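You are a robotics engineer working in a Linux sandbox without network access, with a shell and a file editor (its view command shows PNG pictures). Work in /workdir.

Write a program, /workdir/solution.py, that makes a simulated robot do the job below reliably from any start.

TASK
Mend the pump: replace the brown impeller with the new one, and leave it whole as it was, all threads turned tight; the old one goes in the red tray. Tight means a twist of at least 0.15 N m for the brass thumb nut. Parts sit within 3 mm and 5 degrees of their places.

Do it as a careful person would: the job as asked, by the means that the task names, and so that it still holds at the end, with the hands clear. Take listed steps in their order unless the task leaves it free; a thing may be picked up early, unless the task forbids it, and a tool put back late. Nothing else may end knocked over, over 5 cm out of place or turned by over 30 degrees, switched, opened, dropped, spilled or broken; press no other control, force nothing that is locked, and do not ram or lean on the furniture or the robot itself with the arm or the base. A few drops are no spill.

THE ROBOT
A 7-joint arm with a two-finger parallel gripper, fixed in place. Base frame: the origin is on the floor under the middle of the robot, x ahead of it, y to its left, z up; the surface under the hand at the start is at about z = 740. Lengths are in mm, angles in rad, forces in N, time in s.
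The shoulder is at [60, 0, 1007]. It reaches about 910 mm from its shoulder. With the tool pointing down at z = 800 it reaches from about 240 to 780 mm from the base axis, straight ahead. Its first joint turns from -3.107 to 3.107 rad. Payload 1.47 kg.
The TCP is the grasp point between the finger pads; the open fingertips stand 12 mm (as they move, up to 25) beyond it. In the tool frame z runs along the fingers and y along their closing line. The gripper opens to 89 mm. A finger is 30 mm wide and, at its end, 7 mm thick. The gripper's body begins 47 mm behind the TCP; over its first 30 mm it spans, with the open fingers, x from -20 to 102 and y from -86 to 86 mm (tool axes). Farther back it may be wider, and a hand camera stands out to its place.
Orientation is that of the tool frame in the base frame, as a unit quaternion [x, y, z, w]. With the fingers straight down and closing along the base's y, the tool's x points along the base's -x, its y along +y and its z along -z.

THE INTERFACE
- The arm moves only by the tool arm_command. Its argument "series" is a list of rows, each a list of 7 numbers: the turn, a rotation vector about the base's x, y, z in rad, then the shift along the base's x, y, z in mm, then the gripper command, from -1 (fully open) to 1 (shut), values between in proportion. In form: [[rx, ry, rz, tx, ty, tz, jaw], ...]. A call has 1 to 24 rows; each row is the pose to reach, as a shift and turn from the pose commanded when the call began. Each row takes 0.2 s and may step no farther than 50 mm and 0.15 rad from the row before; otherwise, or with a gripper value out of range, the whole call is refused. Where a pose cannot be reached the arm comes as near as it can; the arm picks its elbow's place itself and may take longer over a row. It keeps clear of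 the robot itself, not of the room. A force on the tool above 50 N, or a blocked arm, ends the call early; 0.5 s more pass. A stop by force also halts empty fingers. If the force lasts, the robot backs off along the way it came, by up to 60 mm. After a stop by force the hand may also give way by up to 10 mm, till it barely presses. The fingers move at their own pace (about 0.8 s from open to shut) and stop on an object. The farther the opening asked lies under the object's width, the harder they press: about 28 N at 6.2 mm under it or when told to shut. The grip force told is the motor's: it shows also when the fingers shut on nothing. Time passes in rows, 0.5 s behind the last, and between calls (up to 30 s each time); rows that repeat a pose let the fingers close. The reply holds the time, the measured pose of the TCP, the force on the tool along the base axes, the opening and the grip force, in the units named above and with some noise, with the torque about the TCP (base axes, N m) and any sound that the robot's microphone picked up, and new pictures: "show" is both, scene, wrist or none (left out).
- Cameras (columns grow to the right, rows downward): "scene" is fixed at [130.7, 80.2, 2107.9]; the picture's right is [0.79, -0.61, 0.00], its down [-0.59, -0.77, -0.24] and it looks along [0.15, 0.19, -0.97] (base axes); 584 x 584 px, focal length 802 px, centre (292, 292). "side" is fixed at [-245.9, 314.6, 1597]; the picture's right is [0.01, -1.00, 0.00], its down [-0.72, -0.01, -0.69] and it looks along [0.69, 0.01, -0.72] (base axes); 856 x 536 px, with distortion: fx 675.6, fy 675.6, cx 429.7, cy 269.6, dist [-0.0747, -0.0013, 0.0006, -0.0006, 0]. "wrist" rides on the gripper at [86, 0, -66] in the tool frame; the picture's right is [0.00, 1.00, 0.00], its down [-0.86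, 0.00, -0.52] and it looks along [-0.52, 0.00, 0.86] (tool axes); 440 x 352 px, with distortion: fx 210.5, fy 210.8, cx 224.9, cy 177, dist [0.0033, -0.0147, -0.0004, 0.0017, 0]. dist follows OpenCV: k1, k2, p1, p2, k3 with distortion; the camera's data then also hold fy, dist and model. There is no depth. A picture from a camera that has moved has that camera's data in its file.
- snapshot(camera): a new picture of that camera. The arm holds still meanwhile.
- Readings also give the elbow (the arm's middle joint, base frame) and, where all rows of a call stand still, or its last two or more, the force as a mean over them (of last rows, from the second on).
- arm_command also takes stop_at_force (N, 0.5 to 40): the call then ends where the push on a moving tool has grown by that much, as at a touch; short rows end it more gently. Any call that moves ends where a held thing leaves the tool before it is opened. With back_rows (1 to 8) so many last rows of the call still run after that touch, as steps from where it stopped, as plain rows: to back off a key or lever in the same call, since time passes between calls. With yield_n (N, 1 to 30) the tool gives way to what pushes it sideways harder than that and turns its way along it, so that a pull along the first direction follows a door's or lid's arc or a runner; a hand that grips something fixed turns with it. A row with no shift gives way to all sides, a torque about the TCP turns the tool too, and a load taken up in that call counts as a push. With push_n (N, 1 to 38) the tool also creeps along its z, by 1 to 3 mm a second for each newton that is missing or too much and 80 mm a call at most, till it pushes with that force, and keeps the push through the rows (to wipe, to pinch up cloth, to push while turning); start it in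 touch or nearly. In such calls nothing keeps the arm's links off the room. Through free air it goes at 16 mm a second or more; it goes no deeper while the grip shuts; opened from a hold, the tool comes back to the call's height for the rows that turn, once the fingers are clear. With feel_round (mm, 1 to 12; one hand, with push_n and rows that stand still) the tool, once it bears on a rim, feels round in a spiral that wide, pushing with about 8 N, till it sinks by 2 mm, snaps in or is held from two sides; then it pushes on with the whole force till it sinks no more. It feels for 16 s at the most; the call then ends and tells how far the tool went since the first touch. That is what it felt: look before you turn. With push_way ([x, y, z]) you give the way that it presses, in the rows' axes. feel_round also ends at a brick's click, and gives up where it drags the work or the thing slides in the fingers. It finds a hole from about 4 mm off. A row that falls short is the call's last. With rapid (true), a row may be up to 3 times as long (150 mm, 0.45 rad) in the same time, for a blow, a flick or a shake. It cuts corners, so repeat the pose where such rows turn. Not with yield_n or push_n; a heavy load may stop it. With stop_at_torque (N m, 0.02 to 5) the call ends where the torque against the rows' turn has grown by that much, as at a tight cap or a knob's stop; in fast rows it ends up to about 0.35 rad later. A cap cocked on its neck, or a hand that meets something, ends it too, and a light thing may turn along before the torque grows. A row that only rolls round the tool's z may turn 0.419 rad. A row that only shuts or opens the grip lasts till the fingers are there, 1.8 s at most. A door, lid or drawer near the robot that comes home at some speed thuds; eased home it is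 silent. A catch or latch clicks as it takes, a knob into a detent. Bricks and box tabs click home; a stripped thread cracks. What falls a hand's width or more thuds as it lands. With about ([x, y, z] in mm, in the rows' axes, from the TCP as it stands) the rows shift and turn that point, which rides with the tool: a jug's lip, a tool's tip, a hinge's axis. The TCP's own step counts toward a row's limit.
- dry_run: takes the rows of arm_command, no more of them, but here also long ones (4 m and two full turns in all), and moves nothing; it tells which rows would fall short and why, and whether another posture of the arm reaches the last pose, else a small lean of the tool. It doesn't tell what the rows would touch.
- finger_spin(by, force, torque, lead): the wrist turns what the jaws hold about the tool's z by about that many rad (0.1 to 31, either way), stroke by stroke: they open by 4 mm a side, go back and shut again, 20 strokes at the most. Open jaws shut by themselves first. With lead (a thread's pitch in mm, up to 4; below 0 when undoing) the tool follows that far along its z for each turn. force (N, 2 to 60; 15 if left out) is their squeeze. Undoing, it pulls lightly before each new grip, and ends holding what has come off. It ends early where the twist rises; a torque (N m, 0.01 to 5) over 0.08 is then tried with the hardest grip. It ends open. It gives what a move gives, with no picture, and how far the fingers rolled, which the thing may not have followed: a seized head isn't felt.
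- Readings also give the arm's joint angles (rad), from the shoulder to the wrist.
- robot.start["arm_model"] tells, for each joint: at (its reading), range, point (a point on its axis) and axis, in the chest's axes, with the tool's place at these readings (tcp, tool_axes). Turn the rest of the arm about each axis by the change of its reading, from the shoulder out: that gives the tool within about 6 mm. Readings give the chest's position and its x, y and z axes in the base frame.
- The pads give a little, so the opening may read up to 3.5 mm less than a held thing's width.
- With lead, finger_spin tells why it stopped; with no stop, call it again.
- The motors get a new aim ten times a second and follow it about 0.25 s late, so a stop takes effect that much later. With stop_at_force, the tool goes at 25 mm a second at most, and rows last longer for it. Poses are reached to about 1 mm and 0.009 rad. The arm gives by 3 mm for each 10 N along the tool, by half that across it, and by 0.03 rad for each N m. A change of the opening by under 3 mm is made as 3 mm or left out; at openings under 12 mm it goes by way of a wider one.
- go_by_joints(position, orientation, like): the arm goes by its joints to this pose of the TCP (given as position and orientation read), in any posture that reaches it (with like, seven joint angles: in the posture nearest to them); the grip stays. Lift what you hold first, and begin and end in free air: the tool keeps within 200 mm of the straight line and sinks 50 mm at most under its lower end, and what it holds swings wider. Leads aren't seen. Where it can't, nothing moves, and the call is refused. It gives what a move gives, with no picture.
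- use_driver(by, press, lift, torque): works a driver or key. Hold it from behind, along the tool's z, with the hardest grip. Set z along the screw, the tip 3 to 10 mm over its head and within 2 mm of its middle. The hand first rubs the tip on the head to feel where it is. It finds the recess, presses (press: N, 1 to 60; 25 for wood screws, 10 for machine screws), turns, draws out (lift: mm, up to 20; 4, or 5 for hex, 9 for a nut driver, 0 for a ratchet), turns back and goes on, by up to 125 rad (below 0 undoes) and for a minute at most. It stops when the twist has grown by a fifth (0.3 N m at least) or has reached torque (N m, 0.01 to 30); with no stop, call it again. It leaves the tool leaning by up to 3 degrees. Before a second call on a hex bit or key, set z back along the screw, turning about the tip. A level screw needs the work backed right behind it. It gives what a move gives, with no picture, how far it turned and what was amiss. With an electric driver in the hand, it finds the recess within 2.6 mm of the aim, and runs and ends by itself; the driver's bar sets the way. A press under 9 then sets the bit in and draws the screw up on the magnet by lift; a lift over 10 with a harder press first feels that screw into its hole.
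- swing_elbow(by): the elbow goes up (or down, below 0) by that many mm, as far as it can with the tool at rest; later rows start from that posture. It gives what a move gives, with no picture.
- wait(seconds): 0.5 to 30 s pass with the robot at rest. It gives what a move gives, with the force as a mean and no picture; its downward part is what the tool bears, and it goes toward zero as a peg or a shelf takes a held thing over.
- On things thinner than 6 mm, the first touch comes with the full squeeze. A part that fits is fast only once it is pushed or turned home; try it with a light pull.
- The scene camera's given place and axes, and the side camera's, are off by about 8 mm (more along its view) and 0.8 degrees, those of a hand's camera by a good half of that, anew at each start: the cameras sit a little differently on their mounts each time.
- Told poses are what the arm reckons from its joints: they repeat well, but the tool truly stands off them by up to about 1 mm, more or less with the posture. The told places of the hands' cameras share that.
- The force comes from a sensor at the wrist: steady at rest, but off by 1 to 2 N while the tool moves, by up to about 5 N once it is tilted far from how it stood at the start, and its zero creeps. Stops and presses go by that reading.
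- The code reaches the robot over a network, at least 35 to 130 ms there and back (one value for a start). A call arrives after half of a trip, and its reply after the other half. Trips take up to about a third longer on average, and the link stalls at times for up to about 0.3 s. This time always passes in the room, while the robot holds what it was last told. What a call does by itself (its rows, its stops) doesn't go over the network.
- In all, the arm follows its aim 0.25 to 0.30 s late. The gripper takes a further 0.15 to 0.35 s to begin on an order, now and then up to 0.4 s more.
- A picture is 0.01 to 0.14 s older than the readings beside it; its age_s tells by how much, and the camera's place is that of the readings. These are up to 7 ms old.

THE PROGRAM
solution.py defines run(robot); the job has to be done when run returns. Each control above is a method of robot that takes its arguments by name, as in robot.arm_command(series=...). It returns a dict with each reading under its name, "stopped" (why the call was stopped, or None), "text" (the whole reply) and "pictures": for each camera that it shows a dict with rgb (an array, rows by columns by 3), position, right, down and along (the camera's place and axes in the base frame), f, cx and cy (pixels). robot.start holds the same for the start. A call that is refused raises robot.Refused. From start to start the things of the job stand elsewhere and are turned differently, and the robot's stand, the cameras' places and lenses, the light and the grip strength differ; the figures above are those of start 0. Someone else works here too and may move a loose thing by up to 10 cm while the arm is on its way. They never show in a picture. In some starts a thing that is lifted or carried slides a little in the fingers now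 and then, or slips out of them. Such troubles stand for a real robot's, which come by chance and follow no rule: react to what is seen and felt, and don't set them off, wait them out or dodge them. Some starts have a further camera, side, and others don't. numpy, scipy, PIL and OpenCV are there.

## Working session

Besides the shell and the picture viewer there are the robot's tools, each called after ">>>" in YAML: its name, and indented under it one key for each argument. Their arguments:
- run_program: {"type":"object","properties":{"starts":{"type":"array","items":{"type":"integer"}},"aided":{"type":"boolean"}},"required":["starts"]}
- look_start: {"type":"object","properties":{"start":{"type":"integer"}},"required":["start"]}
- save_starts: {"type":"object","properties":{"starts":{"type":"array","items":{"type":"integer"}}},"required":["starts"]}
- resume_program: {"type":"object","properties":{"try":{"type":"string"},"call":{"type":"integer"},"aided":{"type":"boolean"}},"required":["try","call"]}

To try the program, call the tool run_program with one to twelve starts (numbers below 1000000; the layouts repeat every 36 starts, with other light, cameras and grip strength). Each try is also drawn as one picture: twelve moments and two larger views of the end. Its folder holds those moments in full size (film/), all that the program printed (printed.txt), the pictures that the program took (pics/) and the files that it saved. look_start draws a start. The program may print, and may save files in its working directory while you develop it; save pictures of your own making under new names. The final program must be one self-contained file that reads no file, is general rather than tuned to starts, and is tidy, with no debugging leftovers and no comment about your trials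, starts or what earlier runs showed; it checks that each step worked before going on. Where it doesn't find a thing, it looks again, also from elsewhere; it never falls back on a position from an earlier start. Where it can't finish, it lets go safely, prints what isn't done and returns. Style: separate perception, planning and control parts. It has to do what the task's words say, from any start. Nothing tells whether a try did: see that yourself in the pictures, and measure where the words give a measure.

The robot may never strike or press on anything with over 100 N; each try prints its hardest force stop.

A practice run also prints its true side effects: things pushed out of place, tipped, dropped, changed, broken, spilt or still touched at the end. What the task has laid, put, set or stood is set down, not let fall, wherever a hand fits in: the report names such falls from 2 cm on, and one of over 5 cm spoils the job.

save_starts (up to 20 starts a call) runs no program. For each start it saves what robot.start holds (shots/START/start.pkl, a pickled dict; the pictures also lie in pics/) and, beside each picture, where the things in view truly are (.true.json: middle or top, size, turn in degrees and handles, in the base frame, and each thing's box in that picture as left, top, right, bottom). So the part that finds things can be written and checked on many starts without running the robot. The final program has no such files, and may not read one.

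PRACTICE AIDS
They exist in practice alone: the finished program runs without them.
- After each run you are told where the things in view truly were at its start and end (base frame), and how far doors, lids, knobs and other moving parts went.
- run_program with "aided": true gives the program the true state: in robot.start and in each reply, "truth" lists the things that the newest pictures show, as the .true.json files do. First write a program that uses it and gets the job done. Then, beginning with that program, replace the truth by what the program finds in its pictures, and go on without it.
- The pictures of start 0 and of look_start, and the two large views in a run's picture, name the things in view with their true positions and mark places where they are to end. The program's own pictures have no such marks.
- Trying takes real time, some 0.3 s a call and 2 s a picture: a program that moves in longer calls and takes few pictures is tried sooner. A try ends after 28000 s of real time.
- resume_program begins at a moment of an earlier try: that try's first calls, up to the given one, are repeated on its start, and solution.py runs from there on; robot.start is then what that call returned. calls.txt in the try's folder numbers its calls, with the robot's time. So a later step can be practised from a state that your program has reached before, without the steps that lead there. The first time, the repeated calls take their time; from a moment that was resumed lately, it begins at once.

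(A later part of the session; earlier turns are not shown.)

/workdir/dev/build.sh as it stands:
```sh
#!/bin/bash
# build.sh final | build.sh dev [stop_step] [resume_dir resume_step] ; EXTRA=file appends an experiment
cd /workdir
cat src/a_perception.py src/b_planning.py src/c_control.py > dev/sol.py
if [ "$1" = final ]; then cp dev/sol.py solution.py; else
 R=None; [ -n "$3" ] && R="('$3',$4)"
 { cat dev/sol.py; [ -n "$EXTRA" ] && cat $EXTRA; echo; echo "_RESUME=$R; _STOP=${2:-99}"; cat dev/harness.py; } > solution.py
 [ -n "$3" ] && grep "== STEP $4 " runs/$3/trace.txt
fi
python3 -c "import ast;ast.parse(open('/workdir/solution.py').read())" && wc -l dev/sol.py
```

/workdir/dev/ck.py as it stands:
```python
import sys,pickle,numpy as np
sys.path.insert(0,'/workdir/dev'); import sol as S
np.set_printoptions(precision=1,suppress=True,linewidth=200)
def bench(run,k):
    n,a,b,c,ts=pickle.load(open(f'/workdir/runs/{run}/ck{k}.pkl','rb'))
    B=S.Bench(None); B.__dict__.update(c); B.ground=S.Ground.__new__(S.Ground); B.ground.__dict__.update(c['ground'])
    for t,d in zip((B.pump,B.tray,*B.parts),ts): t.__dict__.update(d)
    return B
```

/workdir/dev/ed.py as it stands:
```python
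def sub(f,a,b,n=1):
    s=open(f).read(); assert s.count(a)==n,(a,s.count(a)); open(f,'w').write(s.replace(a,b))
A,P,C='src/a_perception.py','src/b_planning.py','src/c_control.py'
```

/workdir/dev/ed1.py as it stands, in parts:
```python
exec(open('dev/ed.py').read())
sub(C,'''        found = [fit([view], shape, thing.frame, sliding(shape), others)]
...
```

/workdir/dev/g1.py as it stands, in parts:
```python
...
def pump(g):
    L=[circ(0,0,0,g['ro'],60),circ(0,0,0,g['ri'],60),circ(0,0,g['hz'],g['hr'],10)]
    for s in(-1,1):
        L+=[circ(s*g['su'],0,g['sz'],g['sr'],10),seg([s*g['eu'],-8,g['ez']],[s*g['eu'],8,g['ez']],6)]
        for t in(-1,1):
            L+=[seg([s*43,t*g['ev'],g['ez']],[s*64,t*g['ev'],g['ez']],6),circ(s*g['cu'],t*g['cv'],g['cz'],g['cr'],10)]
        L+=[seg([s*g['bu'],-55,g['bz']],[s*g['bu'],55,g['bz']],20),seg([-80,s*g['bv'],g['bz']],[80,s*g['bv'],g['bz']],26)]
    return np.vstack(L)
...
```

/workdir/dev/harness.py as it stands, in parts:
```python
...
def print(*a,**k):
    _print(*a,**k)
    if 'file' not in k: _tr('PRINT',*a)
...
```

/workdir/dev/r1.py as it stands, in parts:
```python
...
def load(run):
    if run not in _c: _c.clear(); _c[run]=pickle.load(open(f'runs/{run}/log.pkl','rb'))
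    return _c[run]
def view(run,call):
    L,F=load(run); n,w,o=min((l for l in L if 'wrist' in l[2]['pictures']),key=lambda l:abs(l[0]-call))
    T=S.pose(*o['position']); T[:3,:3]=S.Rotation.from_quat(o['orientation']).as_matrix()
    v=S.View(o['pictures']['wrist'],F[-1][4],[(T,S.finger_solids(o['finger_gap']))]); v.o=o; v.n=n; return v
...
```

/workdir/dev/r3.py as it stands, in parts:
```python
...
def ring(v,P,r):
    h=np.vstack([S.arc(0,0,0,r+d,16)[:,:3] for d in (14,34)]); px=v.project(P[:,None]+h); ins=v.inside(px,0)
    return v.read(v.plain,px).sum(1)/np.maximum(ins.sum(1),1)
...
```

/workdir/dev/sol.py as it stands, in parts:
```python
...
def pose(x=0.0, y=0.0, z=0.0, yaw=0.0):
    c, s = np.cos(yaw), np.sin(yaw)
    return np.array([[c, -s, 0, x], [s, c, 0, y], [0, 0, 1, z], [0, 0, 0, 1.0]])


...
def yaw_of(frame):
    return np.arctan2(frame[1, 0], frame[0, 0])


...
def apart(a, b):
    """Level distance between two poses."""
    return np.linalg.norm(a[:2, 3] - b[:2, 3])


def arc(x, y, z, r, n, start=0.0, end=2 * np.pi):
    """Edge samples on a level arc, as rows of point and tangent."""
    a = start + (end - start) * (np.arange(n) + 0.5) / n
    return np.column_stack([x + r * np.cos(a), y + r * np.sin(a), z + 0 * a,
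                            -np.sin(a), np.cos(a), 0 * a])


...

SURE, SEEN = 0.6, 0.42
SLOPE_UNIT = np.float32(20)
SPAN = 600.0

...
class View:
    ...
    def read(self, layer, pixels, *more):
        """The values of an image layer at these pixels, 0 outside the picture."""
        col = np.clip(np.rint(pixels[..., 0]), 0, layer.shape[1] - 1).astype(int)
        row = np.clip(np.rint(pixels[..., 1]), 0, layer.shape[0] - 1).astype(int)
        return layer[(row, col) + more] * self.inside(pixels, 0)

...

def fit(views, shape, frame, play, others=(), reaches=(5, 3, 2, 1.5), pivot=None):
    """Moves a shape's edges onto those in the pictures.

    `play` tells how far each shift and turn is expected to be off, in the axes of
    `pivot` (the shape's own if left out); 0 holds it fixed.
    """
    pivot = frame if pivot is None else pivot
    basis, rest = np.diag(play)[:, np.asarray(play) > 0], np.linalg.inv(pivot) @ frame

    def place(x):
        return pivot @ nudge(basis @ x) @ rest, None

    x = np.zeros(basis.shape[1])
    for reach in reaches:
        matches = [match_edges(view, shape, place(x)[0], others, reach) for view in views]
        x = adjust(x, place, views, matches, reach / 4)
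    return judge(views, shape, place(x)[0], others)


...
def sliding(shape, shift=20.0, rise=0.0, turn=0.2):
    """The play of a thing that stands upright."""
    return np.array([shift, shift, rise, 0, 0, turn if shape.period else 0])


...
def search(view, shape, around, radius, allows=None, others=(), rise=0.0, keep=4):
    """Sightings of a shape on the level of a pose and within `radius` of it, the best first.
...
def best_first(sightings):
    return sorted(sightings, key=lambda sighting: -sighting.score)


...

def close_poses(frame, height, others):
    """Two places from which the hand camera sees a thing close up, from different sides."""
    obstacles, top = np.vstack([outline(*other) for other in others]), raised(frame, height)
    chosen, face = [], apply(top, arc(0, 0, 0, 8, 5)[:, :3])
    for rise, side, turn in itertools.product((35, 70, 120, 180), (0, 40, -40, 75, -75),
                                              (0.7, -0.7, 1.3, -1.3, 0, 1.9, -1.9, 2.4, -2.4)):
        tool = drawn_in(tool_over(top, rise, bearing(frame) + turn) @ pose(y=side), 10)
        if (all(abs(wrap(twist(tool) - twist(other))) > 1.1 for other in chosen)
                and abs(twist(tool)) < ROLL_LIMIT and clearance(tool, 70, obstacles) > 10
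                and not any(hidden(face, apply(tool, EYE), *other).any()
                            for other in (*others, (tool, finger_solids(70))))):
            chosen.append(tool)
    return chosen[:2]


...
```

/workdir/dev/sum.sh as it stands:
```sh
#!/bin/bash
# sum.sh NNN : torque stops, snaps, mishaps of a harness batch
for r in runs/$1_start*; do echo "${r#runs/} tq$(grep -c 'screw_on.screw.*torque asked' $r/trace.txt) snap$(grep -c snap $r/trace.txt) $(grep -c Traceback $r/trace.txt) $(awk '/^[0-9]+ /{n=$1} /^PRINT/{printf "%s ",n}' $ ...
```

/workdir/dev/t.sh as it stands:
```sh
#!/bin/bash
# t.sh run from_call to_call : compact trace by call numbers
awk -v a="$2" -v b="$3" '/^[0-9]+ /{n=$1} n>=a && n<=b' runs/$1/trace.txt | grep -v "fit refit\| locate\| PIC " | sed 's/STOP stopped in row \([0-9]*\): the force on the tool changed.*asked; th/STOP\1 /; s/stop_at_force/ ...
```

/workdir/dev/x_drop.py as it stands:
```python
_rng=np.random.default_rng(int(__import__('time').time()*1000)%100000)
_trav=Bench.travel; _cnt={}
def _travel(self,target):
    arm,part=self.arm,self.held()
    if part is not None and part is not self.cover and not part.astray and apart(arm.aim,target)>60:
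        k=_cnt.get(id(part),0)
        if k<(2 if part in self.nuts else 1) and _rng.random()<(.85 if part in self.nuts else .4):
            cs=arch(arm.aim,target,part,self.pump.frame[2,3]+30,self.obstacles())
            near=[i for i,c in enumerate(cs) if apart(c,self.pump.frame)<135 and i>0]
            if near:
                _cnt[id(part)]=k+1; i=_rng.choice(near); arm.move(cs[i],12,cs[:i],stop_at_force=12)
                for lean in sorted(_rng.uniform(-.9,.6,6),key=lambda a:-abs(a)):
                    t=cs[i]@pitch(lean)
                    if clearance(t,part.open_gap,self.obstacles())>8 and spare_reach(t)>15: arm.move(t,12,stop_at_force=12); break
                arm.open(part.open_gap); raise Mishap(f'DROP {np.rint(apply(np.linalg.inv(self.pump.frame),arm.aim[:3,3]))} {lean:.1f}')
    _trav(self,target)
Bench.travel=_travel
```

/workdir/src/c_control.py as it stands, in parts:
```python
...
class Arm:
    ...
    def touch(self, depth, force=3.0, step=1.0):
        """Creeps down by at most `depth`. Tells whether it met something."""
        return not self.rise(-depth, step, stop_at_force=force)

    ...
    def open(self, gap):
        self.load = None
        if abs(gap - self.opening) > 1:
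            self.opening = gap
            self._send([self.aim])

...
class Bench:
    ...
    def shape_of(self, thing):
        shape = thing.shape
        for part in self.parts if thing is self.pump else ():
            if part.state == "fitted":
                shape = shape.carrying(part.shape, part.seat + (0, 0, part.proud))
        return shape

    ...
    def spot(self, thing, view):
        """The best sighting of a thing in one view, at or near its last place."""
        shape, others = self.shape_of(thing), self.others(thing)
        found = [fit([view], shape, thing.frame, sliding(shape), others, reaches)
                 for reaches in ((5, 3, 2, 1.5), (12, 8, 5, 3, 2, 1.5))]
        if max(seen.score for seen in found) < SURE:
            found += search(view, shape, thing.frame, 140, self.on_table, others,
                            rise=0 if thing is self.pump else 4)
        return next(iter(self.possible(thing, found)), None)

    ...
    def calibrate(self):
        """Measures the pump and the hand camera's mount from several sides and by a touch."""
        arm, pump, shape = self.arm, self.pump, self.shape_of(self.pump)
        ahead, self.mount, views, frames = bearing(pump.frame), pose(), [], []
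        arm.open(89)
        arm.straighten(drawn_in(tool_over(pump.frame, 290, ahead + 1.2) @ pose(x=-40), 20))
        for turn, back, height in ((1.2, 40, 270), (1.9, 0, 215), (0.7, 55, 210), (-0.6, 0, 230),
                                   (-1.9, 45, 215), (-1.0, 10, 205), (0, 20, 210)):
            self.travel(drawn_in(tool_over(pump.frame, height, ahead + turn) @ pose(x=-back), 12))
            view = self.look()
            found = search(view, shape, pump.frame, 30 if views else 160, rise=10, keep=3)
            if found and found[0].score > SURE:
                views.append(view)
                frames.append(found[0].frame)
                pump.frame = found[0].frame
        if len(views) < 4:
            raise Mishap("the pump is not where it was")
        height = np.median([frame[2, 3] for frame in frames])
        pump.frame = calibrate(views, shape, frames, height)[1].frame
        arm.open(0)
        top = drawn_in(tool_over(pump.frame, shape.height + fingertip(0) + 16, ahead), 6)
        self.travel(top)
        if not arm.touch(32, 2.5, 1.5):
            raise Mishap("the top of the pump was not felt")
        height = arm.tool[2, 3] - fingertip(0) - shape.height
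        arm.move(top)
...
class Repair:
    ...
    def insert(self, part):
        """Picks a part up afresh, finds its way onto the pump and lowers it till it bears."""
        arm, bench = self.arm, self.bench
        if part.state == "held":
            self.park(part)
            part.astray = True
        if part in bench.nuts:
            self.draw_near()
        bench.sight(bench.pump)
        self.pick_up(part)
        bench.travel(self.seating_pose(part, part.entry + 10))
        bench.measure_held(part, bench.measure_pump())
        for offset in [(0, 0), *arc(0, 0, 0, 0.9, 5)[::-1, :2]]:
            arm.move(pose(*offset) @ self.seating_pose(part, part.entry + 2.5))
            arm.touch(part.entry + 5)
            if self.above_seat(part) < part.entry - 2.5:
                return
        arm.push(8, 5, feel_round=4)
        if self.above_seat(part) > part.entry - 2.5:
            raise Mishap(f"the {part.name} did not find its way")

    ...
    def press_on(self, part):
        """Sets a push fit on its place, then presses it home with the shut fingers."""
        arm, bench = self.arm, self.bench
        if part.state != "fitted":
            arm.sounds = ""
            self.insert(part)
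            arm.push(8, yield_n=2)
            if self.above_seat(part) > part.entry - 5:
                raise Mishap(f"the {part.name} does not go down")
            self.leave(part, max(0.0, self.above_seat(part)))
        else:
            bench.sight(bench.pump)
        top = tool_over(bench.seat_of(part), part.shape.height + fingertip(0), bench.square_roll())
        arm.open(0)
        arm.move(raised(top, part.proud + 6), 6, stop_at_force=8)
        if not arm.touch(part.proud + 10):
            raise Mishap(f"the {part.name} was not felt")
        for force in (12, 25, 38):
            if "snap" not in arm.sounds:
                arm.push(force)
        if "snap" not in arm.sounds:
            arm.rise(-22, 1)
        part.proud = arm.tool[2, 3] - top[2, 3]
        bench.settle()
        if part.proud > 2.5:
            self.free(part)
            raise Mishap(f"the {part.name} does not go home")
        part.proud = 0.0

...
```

View /workdir/dev/v/a.png

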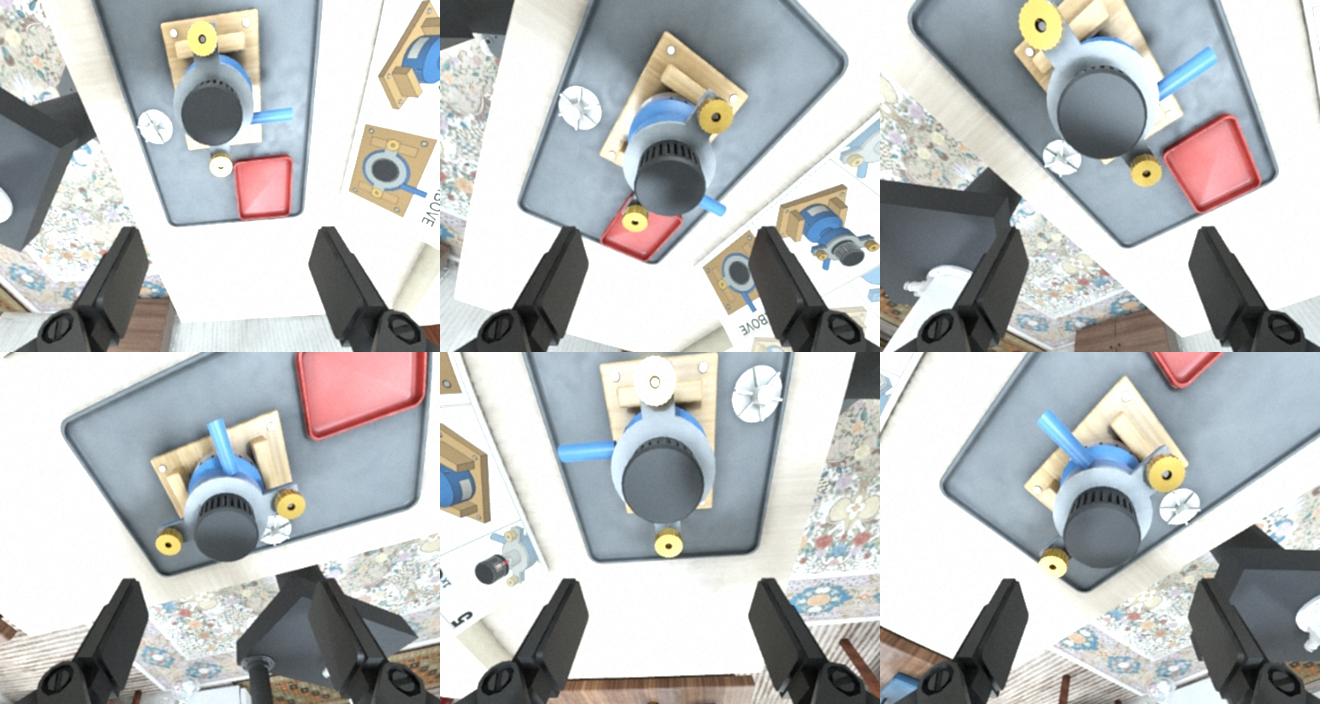

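```bash
cd /workdir; python3 - <<'E'
exec(open('dev/ed.py').read())
sub(C,'''            found = search(view, shape, pump.frame, 30 if views else 160, rise=10, keep=3)
            if found and found[0].score > SURE:
                views.append(view)
                frames.append(found[0].frame)
                pump.frame = found[0].frame
''','''            found = search(view, shape, pump.frame, 30 if views else 160, rise=10, keep=3)
            found += [fit([view], shape, pump.frame, sliding(shape, rise=10), (), FAR_REACHES)]
            seen = best_first(found)[0]
            if seen.score > SURE:
                views.append(view)
                frames.append(seen.frame)
                pump.frame = seen.frame
''')
sub(C,"for reaches in ((5, 3, 2, 1.5), (12, 8, 5, 3, 2, 1.5))]","for reaches in (NEAR_REACHES, FAR_REACHES)]")
sub(A,"reaches=(5, 3, 2, 1.5), pivot=None","reaches=NEAR_REACHES, pivot=None")
sub(A,"SURE, SEEN = 0.6, 0.42\n","SURE, SEEN = 0.6, 0.42\nNEAR_REACHES, FAR_REACHES = (5, 3, 2, 1.5), (16, 12, 8, 5, 3, 2, 1.5)\n")
sub(A,'''    `pivot` (the shape's own if left out); 0 holds it fixed.
''','''    `pivot` (the shape's own if left out); 0 holds it fixed. `reaches` tell, round by
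    round, within how many pixels an edge is sought.
''')
sub(C,'''part.proud + 6), 6, stop_at_force=8)
        if not arm.touch(part.proud + 10):''','''part.proud + 10), 6, stop_at_force=8)
        if not arm.touch(part.proud + 14):''')
E
dev/build.sh final; cat > dev/s8.py <<'E'
# s8.py runs : the calibration replayed
import sys,re; sys.path.insert(0,'dev')
from r1 import *
from ck import bench
for run in sys.argv[1:]:
    L,F=load(run); B=bench(run,2); sh=B.shape_of(B.pump); true=B.pump.frame; fr=S.pose(*(true[:2,3]+(12,-9)),743,S.yaw_of(true)+.03); views=[]; frames=[]; sc=[]
    for n,w,o in [l for l in L if 'calibrate' in l[1]][:7]:
        v=view(run,n); v.mount=S.pose(); f=S.search(v,sh,fr,30 if views else 160,rise=10,keep=3)+[S.fit([v],sh,fr,S.sliding(sh,rise=10),(),S.FAR_REACHES)]
        s=S.best_first(f)[0]; sc.append(s.score)
        if s.score>S.SURE: views.append(v); frames.append(s.frame); fr=s.frame
    m,s=S.calibrate(views,sh,frames,true[2,3]); yaws=[round(np.degrees(S.yaw_of(f))) for f in frames]
    print(f'{run[1:3]}{run[9:]}:{len(views)}/{min(sc):.2f}/{S.apart(s.frame,true):.1f}/e{s.edges:.2f}', '' if np.ptp(yaws)<5 else yaws,end=' ',flush=True)
E
timeout 575 python3 dev/s8.py $(cd runs; ls -d 038_* 040_* 041_*)
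```

```text
1856 dev/sol.py
38120:7/0.81/0.0/e0.86  38121:7/0.77/0.0/e0.80  38122:7/0.74/0.0/e0.83  38123:7/0.79/0.0/e0.85  38124:7/0.81/0.0/e0.76  38125:7/0.70/0.1/e0.80  38126:7/0.77/0.0/e0.84  38127:7/0.71/0.1/e0.85  38128:7/0.77/0.0/e0.85  38129:7/0.75/0.0/e0.81  40130:7/0.83/0.0/e0.84  40131:7/0.80/0.0/e0.83  40132:7/0.79/0.0/e0.84  40133:7/0.81/0.0/e0.85  40134:7/0.61/0.0/e0.85  40135:7/0.80/0.0/e0.86  40136:7/0.67/0.1/e0.84  40137:7/0.81/0.1/e0.85  40138:7/0.79/0.0/e0.84  40203:7/0.75/0.1/e0.84  41139:7/0.77/0.0/e0.84  41140:7/0.79/0.0/e0.84  41141:7/0.78/0.0/e0.85  41142:7/0.80/0.1/e0.84  41143:7/0.77/0.0/e0.84  41144:7/0.81/0.2/e0.84  41145:7/0.77/0.1/e0.82  41146:7/0.67/0.1/e0.81  41147:7/0.82/0.0/e0.84  41148:7/0.78/0.0/e0.73  
```

```bash
cd /workdir; cat > dev/s9.py <<'E'
import glob,re,numpy as np,cv2,json,sys
rows=[]
for f in glob.glob(sys.argv[1]):
    ims=sorted(glob.glob(f+'/pics/*wrist.png'))
    if not ims: continue
    im=cv2.imread(ims[int(sys.argv[2])]); g=im.mean(2); rows.append(((im.min(2)>250).mean(),np.percentile(g,90),cv2.Laplacian(g,-1).std(),f.split('/')[-1]))
rows.sort(); print(len(rows)); print(' '.join(f'{n}:{s:.2f}/{p:.0f}' for s,p,l,n in rows[::-1][:10])); rows.sort(key=lambda r:r[1]); print(' '.join(f'{n}:{p:.0f}' for s,p,l,n in rows[:8]))
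E
python3 dev/s9.py 'runs/0[34]*' 1; python3 dev/s9.py 'shots/*' 0; grep -h "TRUE new impeller" -m1 runs/0[34]*/trace.txt /dev/null | grep -c "755\.\]"; grep -m1 "TRUE new impeller" runs/0[1234]*/trace.txt | grep "755\.\]" | sed 's/.*start\([0-9]*\).*/\1/' | awk '{print $1%36}' | sort -nu | xargs
```

```text
104
041_start146:0.31/255 034_start11:0.02/248 033_start30:0.00/228 035_start106:0.00/229 036_start106:0.00/229 032_start2:0.00/221 035_start108:0.00/209 036_start29:0.00/229 031_start29:0.00/229 039_start204:0.00/213
041_start147:159 040_start131:170 040_start203:176 039_start203:176 039_start202:179 038_start124:180 031_start23:182 039_start205:183
40
16:0.09/252 11:0.02/239 30:0.01/239 22:0.00/228 17:0.00/226 27:0.00/211 33:0.00/218 4:0.00/227 5:0.00/210 10:0.00/219
7:185 19:186 20:189 23:193 25:193 14:194 21:194 36:194
3
0 27
```

>>> save_starts:
  starts: [360,396,432,468,504,540,576,612,648,684,387,423,459,495,531,567,603,639,675,711]

```text
shots/360: start.pkl, pics/000_scene.true.json, pics/000_wrist.true.json, pics/000_side.true.json
shots/396: start.pkl, pics/000_scene.true.json, pics/000_wrist.true.json, pics/000_side.true.json
shots/432: start.pkl, pics/000_scene.true.json, pics/000_wrist.true.json, pics/000_side.true.json
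shots/468: start.pkl, pics/000_scene.true.json, pics/000_wrist.true.json, pics/000_side.true.json
shots/504: start.pkl, pics/000_scene.true.json, pics/000_wrist.true.json, pics/000_side.true.json
shots/540: start.pkl, pics/000_scene.true.json, pics/000_wrist.true.json, pics/000_side.true.json
shots/576: start.pkl, pics/000_scene.true.json, pics/000_wrist.true.json, pics/000_side.true.json
shots/612: start.pkl, pics/000_scene.true.json, pics/000_wrist.true.json, pics/000_side.true.json
shots/648: start.pkl, pics/000_scene.true.json, pics/000_wrist.true.json, pics/000_side.true.json
shots/684: start.pkl, pics/000_scene.true.json, pics/000_wrist.true.json, pics/000_side.true.json
shots/387: start.pkl, pics/000_scene.true.json, pics/000_wrist.true.json, pics/000_side.true.json
shots/423: start.pkl, pics/000_scene.true.json, pics/000_wrist.true.json, pics/000_side.true.json
shots/459: start.pkl, pics/000_scene.true.json, pics/000_wrist.true.json, pics/000_side.true.json
shots/495: start.pkl, pics/000_scene.true.json, pics/000_wrist.true.json, pics/000_side.true.json
shots/531: start.pkl, pics/000_scene.true.json, pics/000_wrist.true.json, pics/000_side.true.json
shots/567: start.pkl, pics/000_scene.true.json, pics/000_wrist.true.json, pics/000_side.true.json
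shots/603: start.pkl, pics/000_scene.true.json, pics/000_wrist.true.json, pics/000_side.true.json
shots/639: start.pkl, pics/000_scene.true.json, pics/000_wrist.true.json, pics/000_side.true.json
shots/675: start.pkl, pics/000_scene.true.json, pics/000_wrist.true.json, pics/000_side.true.json
shots/711: start.pkl, pics/000_scene.true.json, pics/000_wrist.true.json, pics/000_side.true.json
```

>>> save_starts:
  starts: [720,756,792,828,864,900,936,972,1008,1044,747,783,819,855,891,927,963,999,1035,1071]

```text
shots/720: start.pkl, pics/000_scene.true.json, pics/000_wrist.true.json, pics/000_side.true.json
shots/756: start.pkl, pics/000_scene.true.json, pics/000_wrist.true.json, pics/000_side.true.json
shots/792: start.pkl, pics/000_scene.true.json, pics/000_wrist.true.json, pics/000_side.true.json
shots/828: start.pkl, pics/000_scene.true.json, pics/000_wrist.true.json, pics/000_side.true.json
shots/864: start.pkl, pics/000_scene.true.json, pics/000_wrist.true.json, pics/000_side.true.json
shots/900: start.pkl, pics/000_scene.true.json, pics/000_wrist.true.json, pics/000_side.true.json
shots/936: start.pkl, pics/000_scene.true.json, pics/000_wrist.true.json, pics/000_side.true.json
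shots/972: start.pkl, pics/000_scene.true.json, pics/000_wrist.true.json, pics/000_side.true.json
shots/1008: start.pkl, pics/000_scene.true.json, pics/000_wrist.true.json, pics/000_side.true.json
shots/1044: start.pkl, pics/000_scene.true.json, pics/000_wrist.true.json, pics/000_side.true.json
shots/747: start.pkl, pics/000_scene.true.json, pics/000_wrist.true.json, pics/000_side.true.json
shots/783: start.pkl, pics/000_scene.true.json, pics/000_wrist.true.json, pics/000_side.true.json
shots/819: start.pkl, pics/000_scene.true.json, pics/000_wrist.true.json, pics/000_side.true.json
shots/855: start.pkl, pics/000_scene.true.json, pics/000_wrist.true.json, pics/000_side.true.json
shots/891: start.pkl, pics/000_scene.true.json, pics/000_wrist.true.json, pics/000_side.true.json
shots/927: start.pkl, pics/000_scene.true.json, pics/000_wrist.true.json, pics/000_side.true.json
shots/963: start.pkl, pics/000_scene.true.json, pics/000_wrist.true.json, pics/000_side.true.json
shots/999: start.pkl, pics/000_scene.true.json, pics/000_wrist.true.json, pics/000_side.true.json
shots/1035: start.pkl, pics/000_scene.true.json, pics/000_wrist.true.json, pics/000_side.true.json
shots/1071: start.pkl, pics/000_scene.true.json, pics/000_wrist.true.json, pics/000_side.true.json
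```

>>> save_starts:
  starts: [1080,1116,1152,1188,1224,1260,1296,1332,1368,1404,1107,1143,1179,1215,1251,1287,1323,1359,1395,1431]

```text
shots/1080: start.pkl, pics/000_scene.true.json, pics/000_wrist.true.json, pics/000_side.true.json
shots/1116: start.pkl, pics/000_scene.true.json, pics/000_wrist.true.json, pics/000_side.true.json
shots/1152: start.pkl, pics/000_scene.true.json, pics/000_wrist.true.json, pics/000_side.true.json
shots/1188: start.pkl, pics/000_scene.true.json, pics/000_wrist.true.json, pics/000_side.true.json
shots/1224: start.pkl, pics/000_scene.true.json, pics/000_wrist.true.json, pics/000_side.true.json
shots/1260: start.pkl, pics/000_scene.true.json, pics/000_wrist.true.json, pics/000_side.true.json
shots/1296: start.pkl, pics/000_scene.true.json, pics/000_wrist.true.json, pics/000_side.true.json
shots/1332: start.pkl, pics/000_scene.true.json, pics/000_wrist.true.json, pics/000_side.true.json
shots/1368: start.pkl, pics/000_scene.true.json, pics/000_wrist.true.json, pics/000_side.true.json
shots/1404: start.pkl, pics/000_scene.true.json, pics/000_wrist.true.json, pics/000_side.true.json
shots/1107: start.pkl, pics/000_scene.true.json, pics/000_wrist.true.json, pics/000_side.true.json
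shots/1143: start.pkl, pics/000_scene.true.json, pics/000_wrist.true.json, pics/000_side.true.json
shots/1179: start.pkl, pics/000_scene.true.json, pics/000_wrist.true.json, pics/000_side.true.json
shots/1215: start.pkl, pics/000_scene.true.json, pics/000_wrist.true.json, pics/000_side.true.json
shots/1251: start.pkl, pics/000_scene.true.json, pics/000_wrist.true.json, pics/000_side.true.json
shots/1287: start.pkl, pics/000_scene.true.json, pics/000_wrist.true.json, pics/000_side.true.json
shots/1323: start.pkl, pics/000_scene.true.json, pics/000_wrist.true.json, pics/000_side.true.json
shots/1359: start.pkl, pics/000_scene.true.json, pics/000_wrist.true.json, pics/000_side.true.json
shots/1395: start.pkl, pics/000_scene.true.json, pics/000_wrist.true.json, pics/000_side.true.json
shots/1431: start.pkl, pics/000_scene.true.json, pics/000_wrist.true.json, pics/000_side.true.json
```

```bash
cd /workdir; cat > dev/s10.py <<'E'
import glob,numpy as np,cv2
rows=[]
for f in glob.glob('shots/*'):
    n=int(f[6:])
    if n<360: continue
    im=cv2.imread(f+'/pics/000_wrist.png').astype(float); g=im.mean(2); hi=im[g>np.percentile(g,80)].mean(0)
    noise=np.median(np.abs(g-cv2.GaussianBlur(g,(0,0),1.5))); sharp=np.percentile(np.abs(cv2.Sobel(g,-1,1,0)),99.5)/np.percentile(g,90)
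    rows.append((n,(im.min(2)>250).mean(),np.percentile(g,90),(hi[2]-hi[0])/hi.sum(),noise,sharp))
for k,name,sg in((1,'sat',-1),(2,'dark',1),(3,'warm',-1),(3,'cold',1),(4,'noise',-1),(5,'blur',1)):
    print(name,[(r[0],round(float(r[k]),2)) for r in sorted(rows,key=lambda r:sg*r[k])[:5]])
E
python3 dev/s10.py; dev/build.sh dev
```

```text
sat [(1404, 0.07), (684, 0.06), (1008, 0.03), (1287, 0.02), (963, 0.01)]
dark [(1395, 179.33), (855, 184.0), (495, 184.33), (603, 185.0), (612, 187.67)]
warm [(1080, 0.07), (423, 0.07), (459, 0.06), (639, 0.05), (1251, 0.05)]
cold [(819, -0.01), (1188, 0.0), (711, 0.0), (540, 0.0), (396, 0.0)]
noise [(1323, 3.61), (387, 3.41), (1152, 3.31), (1215, 3.18), (675, 3.12)]
blur [(891, 1.23), (531, 1.24), (711, 1.24), (756, 1.25), (783, 1.31)]
1856 dev/sol.py
```

>>> run_program:
  starts: [1404,684,1008,1395,1080,423,819,1323,891,711]
  aided: true

```text
start 1404: the program ran to its end; ended at 1248 s after 292 calls; force stops 0; side effects: none; picture: runs/045_start1404/film.png
truly, at the start (base frame, mm): grey pump cover middle [322.0, 463.0, 878.0], turned -45.0 degrees; new impeller middle [341.0, 200.0, 755.0], turned -6.0 degrees; brass thumb nut middle [282.0, 503.0, 878.0], turned -45.0 degrees; brass thumb nut middle [361.0, 424.0, 878.0], turned -45.0 degrees; black strainer middle [322.0, 463.0, 887.0], turned -45.0 degrees; pump scrap top [491.0, 378.0, 750.0], turned -45.0 degrees; blue cooler pump middle [328.0, 470.0, 814.0], turned -45.0 degrees
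truly, at the end (base frame, mm): grey pump cover middle [324.0, 465.0, 878.0], turned -46.0 degrees; new impeller middle [324.0, 465.0, 866.0], turned 14.0 degrees; brass thumb nut middle [284.0, 505.0, 878.0], turned 117.0 degrees; brass thumb nut middle [363.0, 425.0, 878.0], turned 115.0 degrees; black strainer middle [324.0, 465.0, 887.0], turned -45.0 degrees; brown impeller middle [495.0, 380.0, 765.0], turned -45.0 degrees; pump scrap top [492.0, 379.0, 750.0], turned -45.0 degrees; red tray middle [492.0, 379.0, 755.0], turned -45.0 degrees; blue cooler pump middle [330.0, 471.0, 814.0], turned -46.0 degrees; grey tray middle [351.0, 436.0, 747.0], turned -45.0 degrees; pump leaflet middle [556.0, 668.0, 873.0], turned -43.0 degrees

start 684: the program ran to its end; ended at 1290 s after 296 calls; force stops 0; side effects: none; picture: runs/045_start684/film.png
truly, at the start (base frame, mm): grey pump cover middle [322.0, 463.0, 878.0], turned -45.0 degrees; new impeller middle [341.0, 200.0, 755.0], turned -6.0 degrees; brass thumb nut middle [282.0, 503.0, 878.0], turned -45.0 degrees; brass thumb nut middle [361.0, 424.0, 878.0], turned -45.0 degrees; black strainer middle [322.0, 463.0, 887.0], turned -45.0 degrees; pump scrap top [491.0, 378.0, 750.0], turned -45.0 degrees; blue cooler pump middle [328.0, 470.0, 814.0], turned -45.0 degrees
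truly, at the end (base frame, mm): grey pump cover middle [321.0, 468.0, 878.0], turned -45.0 degrees; new impeller middle [321.0, 468.0, 866.0], turned 14.0 degrees; brass thumb nut middle [282.0, 508.0, 878.0], turned 117.0 degrees; brass thumb nut middle [361.0, 428.0, 878.0], turned 117.0 degrees; black strainer middle [321.0, 468.0, 887.0], turned -46.0 degrees; brown impeller middle [492.0, 381.0, 765.0], turned -45.0 degrees; pump scrap top [492.0, 379.0, 750.0], turned -45.0 degrees; red tray middle [492.0, 379.0, 755.0], turned -45.0 degrees; blue cooler pump middle [328.0, 474.0, 814.0], turned -45.0 degrees; grey tray middle [350.0, 436.0, 747.0], turned -45.0 degrees; pump leaflet middle [556.0, 668.0, 873.0], turned -43.0 degrees

start 1008: the program ran to its end; ended at 1253 s after 294 calls; force stops 0; side effects: none; picture: runs/045_start1008/film.png
truly, at the start (base frame, mm): grey pump cover middle [322.0, 463.0, 878.0], turned -45.0 degrees; new impeller middle [341.0, 200.0, 755.0], turned -6.0 degrees; brass thumb nut middle [282.0, 503.0, 878.0], turned -45.0 degrees; brass thumb nut middle [361.0, 424.0, 878.0], turned -45.0 degrees; black strainer middle [322.0, 463.0, 887.0], turned -45.0 degrees; pump scrap top [491.0, 378.0, 750.0], turned -45.0 degrees; blue cooler pump middle [328.0, 470.0, 814.0], turned -45.0 degrees; grey tray middle [350.0, 435.0, 747.0], turned -45.0 degrees; red tray middle [491.0, 378.0, 755.0], turned -45.0 degrees
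truly, at the end (base frame, mm): grey pump cover middle [321.0, 471.0, 878.0], turned -45.0 degrees; new impeller middle [321.0, 470.0, 866.0], turned 13.0 degrees; brass thumb nut middle [281.0, 510.0, 878.0], turned 106.0 degrees; brass thumb nut middle [360.0, 430.0, 878.0], turned 118.0 degrees; black strainer middle [321.0, 471.0, 887.0], turned -50.0 degrees; brown impeller middle [491.0, 381.0, 765.0], turned -40.0 degrees; pump scrap top [491.0, 379.0, 750.0], turned -45.0 degrees; red tray middle [491.0, 379.0, 755.0], turned -45.0 degrees; blue cooler pump middle [327.0, 476.0, 814.0], turned -45.0 degrees; grey tray middle [350.0, 436.0, 747.0], turned -45.0 degrees; pump leaflet middle [556.0, 668.0, 873.0], turned -43.0 degrees

start 1395: the program ran to its end; ended at 1279 s after 294 calls; force stops 0; side effects: none; picture: runs/045_start1395/film.png
truly, at the start (base frame, mm): grey pump cover middle [392.0, 534.0, 878.0], turned -45.0 degrees; new impeller middle [391.0, 287.0, 755.0], turned -157.0 degrees; brass thumb nut middle [353.0, 573.0, 878.0], turned -45.0 degrees; brass thumb nut middle [432.0, 494.0, 878.0], turned -45.0 degrees; black strainer middle [392.0, 534.0, 887.0], turned -45.0 degrees; pump scrap top [562.0, 449.0, 750.0], turned -45.0 degrees
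truly, at the end (base frame, mm): grey pump cover middle [393.0, 536.0, 878.0], turned -46.0 degrees; new impeller middle [393.0, 535.0, 866.0], turned -165.0 degrees; brass thumb nut middle [354.0, 576.0, 878.0], turned 116.0 degrees; brass thumb nut middle [432.0, 495.0, 878.0], turned -64.0 degrees; black strainer middle [393.0, 536.0, 887.0], turned -46.0 degrees; brown impeller middle [562.0, 447.0, 765.0], turned -45.0 degrees; pump scrap top [562.0, 449.0, 750.0], turned -45.0 degrees; red tray middle [562.0, 449.0, 755.0], turned -45.0 degrees; blue cooler pump middle [399.0, 542.0, 814.0], turned -46.0 degrees; grey tray middle [421.0, 506.0, 747.0], turned -45.0 degrees; pump leaflet middle [624.0, 726.0, 873.0], turned -46.0 degrees

start 1080: the program ran to its end; ended at 1500 s after 378 calls; force stops 0; side effects: none; picture: runs/045_start1080/film.png
truly, at the start (base frame, mm): grey pump cover middle [322.0, 463.0, 878.0], turned -45.0 degrees; new impeller middle [341.0, 200.0, 755.0], turned -6.0 degrees; brass thumb nut middle [282.0, 503.0, 878.0], turned -45.0 degrees; brass thumb nut middle [361.0, 424.0, 878.0], turned -45.0 degrees; black strainer middle [322.0, 463.0, 887.0], turned -45.0 degrees; pump scrap top [491.0, 378.0, 750.0], turned -45.0 degrees; blue cooler pump middle [328.0, 470.0, 814.0], turned -45.0 degrees; grey tray middle [350.0, 435.0, 747.0], turned -45.0 degrees; red tray middle [491.0, 378.0, 755.0], turned -45.0 degrees
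truly, at the end (base frame, mm): grey pump cover middle [329.0, 468.0, 878.0], turned -45.0 degrees; new impeller middle [329.0, 467.0, 866.0], turned 16.0 degrees; brass thumb nut middle [289.0, 506.0, 878.0], turned 118.0 degrees; brass thumb nut middle [369.0, 428.0, 878.0], turned 117.0 degrees; black strainer middle [329.0, 468.0, 887.0], turned -10.0 degrees; brown impeller middle [493.0, 379.0, 765.0], turned -45.0 degrees; pump scrap top [492.0, 379.0, 750.0], turned -45.0 degrees; red tray middle [492.0, 379.0, 755.0], turned -45.0 degrees; blue cooler pump middle [335.0, 474.0, 814.0], turned -44.0 degrees; grey tray middle [351.0, 436.0, 747.0], turned -45.0 degrees; pump leaflet middle [556.0, 668.0, 873.0], turned -43.0 degrees
While trying to take off the strainer: the part slipped out of the fingers.
While trying to put on the cover: the cover does not go down.

start 423: the program ran to its end; ended at 1260 s after 292 calls; force stops 0; side effects: none; picture: runs/045_start423/film.png
truly, at the start (base frame, mm): grey pump cover middle [392.0, 534.0, 878.0], turned -45.0 degrees; new impeller middle [391.0, 287.0, 755.0], turned -157.0 degrees; brass thumb nut middle [353.0, 573.0, 878.0], turned -45.0 degrees; brass thumb nut middle [432.0, 494.0, 878.0], turned -45.0 degrees; black strainer middle [392.0, 534.0, 887.0], turned -45.0 degrees; pump scrap top [562.0, 449.0, 750.0], turned -45.0 degrees; blue cooler pump middle [399.0, 540.0, 814.0], turned -45.0 degrees; grey tray middle [421.0, 506.0, 747.0], turned -45.0 degrees
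truly, at the end (base frame, mm): grey pump cover middle [397.0, 535.0, 878.0], turned -46.0 degrees; new impeller middle [397.0, 535.0, 866.0], turned -162.0 degrees; brass thumb nut middle [358.0, 576.0, 878.0], turned 117.0 degrees; brass thumb nut middle [435.0, 495.0, 878.0], turned -63.0 degrees; black strainer middle [397.0, 535.0, 887.0], turned -52.0 degrees; brown impeller middle [564.0, 449.0, 765.0], turned -45.0 degrees; pump scrap top [563.0, 450.0, 750.0], turned -45.0 degrees; red tray middle [563.0, 450.0, 755.0], turned -45.0 degrees; blue cooler pump middle [403.0, 541.0, 814.0], turned -46.0 degrees; grey tray middle [421.0, 506.0, 747.0], turned -45.0 degrees; pump leaflet middle [624.0, 727.0, 873.0], turned -46.0 degrees

start 819: the program ran to its end; ended at 1257 s after 294 calls; force stops 0; side effects: none; picture: runs/045_start819/film.png
truly, at the start (base frame, mm): grey pump cover middle [392.0, 534.0, 878.0], turned -45.0 degrees; new impeller middle [391.0, 287.0, 755.0], turned -157.0 degrees; brass thumb nut middle [353.0, 573.0, 878.0], turned -45.0 degrees; brass thumb nut middle [432.0, 494.0, 878.0], turned -45.0 degrees; black strainer middle [392.0, 534.0, 887.0], turned -45.0 degrees; pump scrap top [562.0, 449.0, 750.0], turned -45.0 degrees
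truly, at the end (base frame, mm): grey pump cover middle [392.0, 539.0, 878.0], turned -45.0 degrees; new impeller middle [392.0, 538.0, 866.0], turned -165.0 degrees; brass thumb nut middle [352.0, 578.0, 878.0], turned 117.0 degrees; brass thumb nut middle [431.0, 499.0, 878.0], turned 118.0 degrees; black strainer middle [392.0, 539.0, 887.0], turned -45.0 degrees; brown impeller middle [561.0, 448.0, 765.0], turned -44.0 degrees; pump scrap top [562.0, 450.0, 750.0], turned -45.0 degrees; red tray middle [562.0, 450.0, 755.0], turned -45.0 degrees; blue cooler pump middle [398.0, 545.0, 814.0], turned -45.0 degrees; grey tray middle [421.0, 507.0, 747.0], turned -45.0 degrees; pump leaflet middle [624.0, 726.0, 873.0], turned -46.0 degrees

start 1323: the program ran to its end; ended at 1305 s after 295 calls; force stops 0; side effects: none; picture: runs/045_start1323/film.png
truly, at the start (base frame, mm): grey pump cover middle [392.0, 534.0, 878.0], turned -45.0 degrees; new impeller middle [391.0, 287.0, 755.0], turned -157.0 degrees; brass thumb nut middle [353.0, 573.0, 878.0], turned -45.0 degrees; brass thumb nut middle [432.0, 494.0, 878.0], turned -45.0 degrees; black strainer middle [392.0, 534.0, 887.0], turned -45.0 degrees; pump scrap top [562.0, 449.0, 750.0], turned -45.0 degrees
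truly, at the end (base frame, mm): grey pump cover middle [394.0, 539.0, 878.0], turned -44.0 degrees; new impeller middle [394.0, 538.0, 866.0], turned -165.0 degrees; brass thumb nut middle [355.0, 578.0, 878.0], turned 118.0 degrees; brass thumb nut middle [434.0, 499.0, 878.0], turned 121.0 degrees; black strainer middle [394.0, 539.0, 887.0], turned -45.0 degrees; brown impeller middle [562.0, 447.0, 765.0], turned -44.0 degrees; pump scrap top [562.0, 450.0, 750.0], turned -45.0 degrees; red tray middle [562.0, 450.0, 755.0], turned -45.0 degrees; blue cooler pump middle [401.0, 545.0, 814.0], turned -45.0 degrees; grey tray middle [421.0, 506.0, 747.0], turned -45.0 degrees; pump leaflet middle [624.0, 726.0, 873.0], turned -46.0 degrees

start 891: the program ran to its end; ended at 1276 s after 301 calls; force stops 0; side effects: none; picture: runs/045_start891/film.png
truly, at the start (base frame, mm): grey pump cover middle [392.0, 534.0, 878.0], turned -45.0 degrees; new impeller middle [391.0, 287.0, 755.0], turned -157.0 degrees; brass thumb nut middle [353.0, 573.0, 878.0], turned -45.0 degrees; brass thumb nut middle [432.0, 494.0, 878.0], turned -45.0 degrees; black strainer middle [392.0, 534.0, 887.0], turned -45.0 degrees; pump scrap top [562.0, 449.0, 750.0], turned -45.0 degrees
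truly, at the end (base frame, mm): grey pump cover middle [395.0, 539.0, 878.0], turned -46.0 degrees; new impeller middle [395.0, 539.0, 866.0], turned -165.0 degrees; brass thumb nut middle [356.0, 579.0, 878.0], turned 116.0 degrees; brass thumb nut middle [434.0, 498.0, 878.0], turned -64.0 degrees; black strainer middle [395.0, 539.0, 887.0], turned -46.0 degrees; brown impeller middle [565.0, 449.0, 765.0], turned -45.0 degrees; pump scrap top [563.0, 450.0, 750.0], turned -45.0 degrees; red tray middle [563.0, 450.0, 755.0], turned -45.0 degrees; blue cooler pump middle [401.0, 545.0, 814.0], turned -46.0 degrees; grey tray middle [421.0, 506.0, 747.0], turned -45.0 degrees; pump leaflet middle [624.0, 726.0, 873.0], turned -46.0 degrees

start 711: the program ran to its end; ended at 1263 s after 289 calls; force stops 0; side effects: none; picture: runs/045_start711/film.png
truly, at the start (base frame, mm): grey pump cover middle [392.0, 534.0, 878.0], turned -45.0 degrees; new impeller middle [391.0, 287.0, 755.0], turned -157.0 degrees; brass thumb nut middle [353.0, 573.0, 878.0], turned -45.0 degrees; brass thumb nut middle [432.0, 494.0, 878.0], turned -45.0 degrees; black strainer middle [392.0, 534.0, 887.0], turned -45.0 degrees; pump scrap top [562.0, 449.0, 750.0], turned -45.0 degrees; blue cooler pump middle [399.0, 540.0, 814.0], turned -45.0 degrees; grey tray middle [421.0, 506.0, 747.0], turned -45.0 degrees; red tray middle [562.0, 449.0, 755.0], turned -45.0 degrees
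truly, at the end (base frame, mm): grey pump cover middle [394.0, 534.0, 878.0], turned -45.0 degrees; new impeller middle [394.0, 534.0, 866.0], turned -165.0 degrees; brass thumb nut middle [354.0, 574.0, 878.0], turned 104.0 degrees; brass thumb nut middle [434.0, 495.0, 878.0], turned 119.0 degrees; black strainer middle [394.0, 534.0, 887.0], turned -45.0 degrees; brown impeller middle [562.0, 447.0, 765.0], turned -45.0 degrees; pump scrap top [562.0, 449.0, 750.0], turned -45.0 degrees; red tray middle [562.0, 449.0, 755.0], turned -45.0 degrees; blue cooler pump middle [400.0, 541.0, 814.0], turned -45.0 degrees; grey tray middle [421.0, 506.0, 747.0], turned -45.0 degrees; pump leaflet middle [624.0, 726.0, 873.0], turned -46.0 degrees
```

```bash
cd /workdir; dev/sum.sh 045 | xargs; cp -r src src_045; n=$(awk '/^[0-9]+ /{n=$1} /^PRINT.*cover/{print n}' runs/045_start1080/trace.txt); W=150 dev/t.sh 045_start1080 $((n-8)) $((n)) | cut -c1-150; cat > dev/sc.sh <<'E'
#!/bin/bash
# sc.sh glob : lowest scores by kind
cat $@ | awk '/^     (spot|fit measure_pump|fit take_aim)/ && / S=/{k=$1" "$2; if($3!~/^t[0-9]/)k=k" "$3; match($0,/ S=[0-9.]+/); s=substr($0,RSTART+3,RLENGTH-3)+0; n[k]++; if(s<0.6)lo[k]++; if(!(k in m)||s<m[k])m[k]=s} END{for(k in n)printf "%s: n%d <.6:%d min%.2f\n",k,n[k],lo[k],m[k]}' | sort
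E
chmod +x dev/sc.sh; dev/sc.sh runs/04[015]*/trace.txt
```

```text
045_start1008 tq2 snap2 0 045_start1080 tq2 snap2 0 48 231 045_start1323 tq2 snap2 0 045_start1395 tq2 snap2 0 045_start1404 tq2 snap2 0 045_start423 tq2 snap2 0 045_start684 tq2 snap2 0 045_start711 tq2 snap2 0 045_start819 tq2 snap2 0 045_start891 tq2 snap2 0
223 touch.rise n=21 p=[321.7,463.3,915.6] r=45.0 F=[-0.1,0.1,1.1] g=33.6/28.3 q=0.90,0.16,0.3 {saf: 3.0} STOP5 e commanded pose now lies on the ro 
 above_seat cover 16.9 [-0.1 -0.6]
224 insert.move n=1 p=[320.8,463.7,916.2] r=45.0 F=[-0.2,-0.3,0.1] g=33.6/28.0 q=0.91,0.17,0.3 
225 touch.rise n=21 p=[320.9,463.8,915.5] r=45.0 F=[-0.4,-0.1,1.4] g=33.6/27.9 q=0.91,0.17,0.3 {saf: 3.0} STOP5 e commanded pose now lies on the ro 
 above_seat cover 16.8 [-0.9 -0.1]
226 insert.move n=1 p=[322.0,464.6,917.0] r=45.0 F=[-0.3,-0.2,0.0] g=33.6/27.7 q=0.90,0.17,0.3 
227 touch.rise n=21 p=[321.9,464.6,915.5] r=45.0 F=[-0.3,0.2,1.0] g=33.6/28.8 q=0.90,0.17,0.3 {saf: 3.0} STOP5 e commanded pose now lies on the ro 
 above_seat cover 16.8 [0.0 0.6]
228 insert.move n=1 p=[322.6,465.3,916.9] r=45.0 F=[-0.2,-0.3,0.3] g=33.6/27.5 q=0.90,0.17,0.3 
229 touch.rise n=21 p=[322.8,465.3,915.5] r=45.0 F=[-0.5,-0.1,1.3] g=33.6/28.2 q=0.90,0.17,0.3 {saf: 3.0} STOP5 e commanded pose now lies on the ro 
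 above_seat cover 16.8 [0.9 1.3]
230 insert.push n=5 p=[328.9,471.6,908.4] r=42.0 tl=3.1 F=[-6.3,2.7,7.2] g=34.1/28.1 q=0.93,0.16,0.4 {push_n: 8,feel_round: 4}  | the tool went since 
 above_seat cover 9.7 [8.4 6.2]
 above_seat cover 9.7 [8.4 6.2]
231 put_on.push n=12 p=[329.1,471.2,908.5] r=42.0 tl=3.2 F=[-3.4,-0.3,6.8] g=34.1/28.6 q=0.93,0.16,0.4 {push_n: 6,yield_n: 2} 
 above_seat cover 9.8 [8.7 6.0]
PRINT While trying to put on the cover: the cover does not go down.
fit measure_pump: n365 <.6:0 min0.70
fit take_aim: n167 <.6:4 min0.37
spot brown impeller: n337 <.6:22 min0.49
spot cover: n126 <.6:0 min0.61
spot new impeller: n320 <.6:10 min0.49
spot pump: n474 <.6:4 min0.56
spot red tray: n566 <.6:1 min0.54
spot strainer: n448 <.6:4 min0.48
spot thumb nut: n642 <.6:11 min0.49
```

```bash
cd /workdir; W=170 dev/t.sh 045_start1080 208 219 | grep "TRUE grey\|fit\|in_hand\|grasped\|above"; grep -A1 "insert.push" runs/03[5-8]*/trace.txt runs/04*/trace.txt | grep above_seat | sed 's/runs.//; s/.trace.txt-//; s/  */ /g'; echo; for f in runs/03[68]*/trace.txt runs/04*/trace.txt; do awk '/in_hand/{if(nm)print nm,c; nm=$2; c=0} /insert.touch/{c++} END{print nm,c}' $f; done | sort | uniq -c | xargs
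```

```text
 fit take_aim t0 [149.7 643.2 740.3 ] yaw=35.3 tilt=0.0 e=0.9 c=0.7 sh=0.9 S=0.7 d [ 0.4 -0.0 0.2 ]
 grasped cover [ 0.4 0. 32.7 ] 90.07
 TRUE grey pump cover [322. 463. 903.] -44.0 0
 fit measure_pump t0 [322.2 464.2 745.8] yaw=-44.9 tilt=0.0 e=0.9 c=0.8 sh=0.3 S=0.8 d [-0.1 0.1 -0.0]
 fit measure_held t0 [322.4 463.5 891.1 ] yaw=-44.3 tilt=0.1 e=0.8 c=0.8 sh=0.8 S=0.7 d [ 0.1 -0.1 -0.1 ]
 in_hand cover [ 0.4 0.2 32.7] 89.8 179.84
 above_seat cover 16.8 [0.2 0.0]
035_start103 above_seat thumb nut 6.01 [ 0.36 -1.09]
035_start104 above_seat new impeller 2.19 [0.21 1.93]
035_start109 above_seat new impeller 1.65 [-0.06 1.65]
036_start107 above_seat cover 12.34 [1.82 7.09]
036_start107 above_seat strainer 1.53 [0.78 1.47]
040_start138 above_seat thumb nut 5.58 [-1.87 1.41]
041_start141 above_seat thumb nut 4.83 [-2.34 2.28]
041_start148 above_seat new impeller 2.25 [1.91 1.12]
045_start1080 above_seat cover 9.77 [8.43 6.29]

50 cover 1 2 cover 6 35 new 1 6 new 2 2 new 3 1 new 5 6 new 6 43 strainer 1 1 strainer 2 4 strainer 3 2 strainer 6 76 thumb 1 7 thumb 2 12 thumb 3 1 thumb 5 4 thumb 6
```

```bash
cd /workdir; python3 - <<'E'
exec(open('dev/ed.py').read())
sub(C,"for offset in [(0, 0), *arc(0, 0, 0, 0.9, 5)[::-1, :2]]:","for offset in probing_offsets(2 if part is bench.cover else 1):")
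sub(P,'''def close_poses(''','''def probing_offsets(rings):
    """Level offsets at which to feel for a hole: the middle, then ring after ring."""
    return np.vstack([(0, 0)] + [arc(0, 0, 0, 0.9 * k, 5 * k)[::-1, :2]
                                 for k in range(1, rings + 1)])


def close_poses(''')
E
sed -i 's/k<(2 if part in self.nuts else 1) and _rng.random()<(.85 if part in self.nuts else .4)/k<1 and _rng.random()<(.4 if part in self.nuts else .6)/; s/_rng.uniform(-.9,.6,6)/_rng.uniform(-.5,.5,2)/' dev/x_drop.py; EXTRA=dev/x_drop.py dev/build.sh dev; python3 -c "
import sys; sys.path.insert(0,'dev'); import sol; print(sol.probing_offsets(1).round(2).tolist(), len(sol.probing_offsets(2)))"
```

```text
1862 dev/sol.py
[[0.0, 0.0], [0.73, -0.53], [-0.28, -0.86], [-0.9, 0.0], [-0.28, 0.86], [0.73, 0.53]] 16
```

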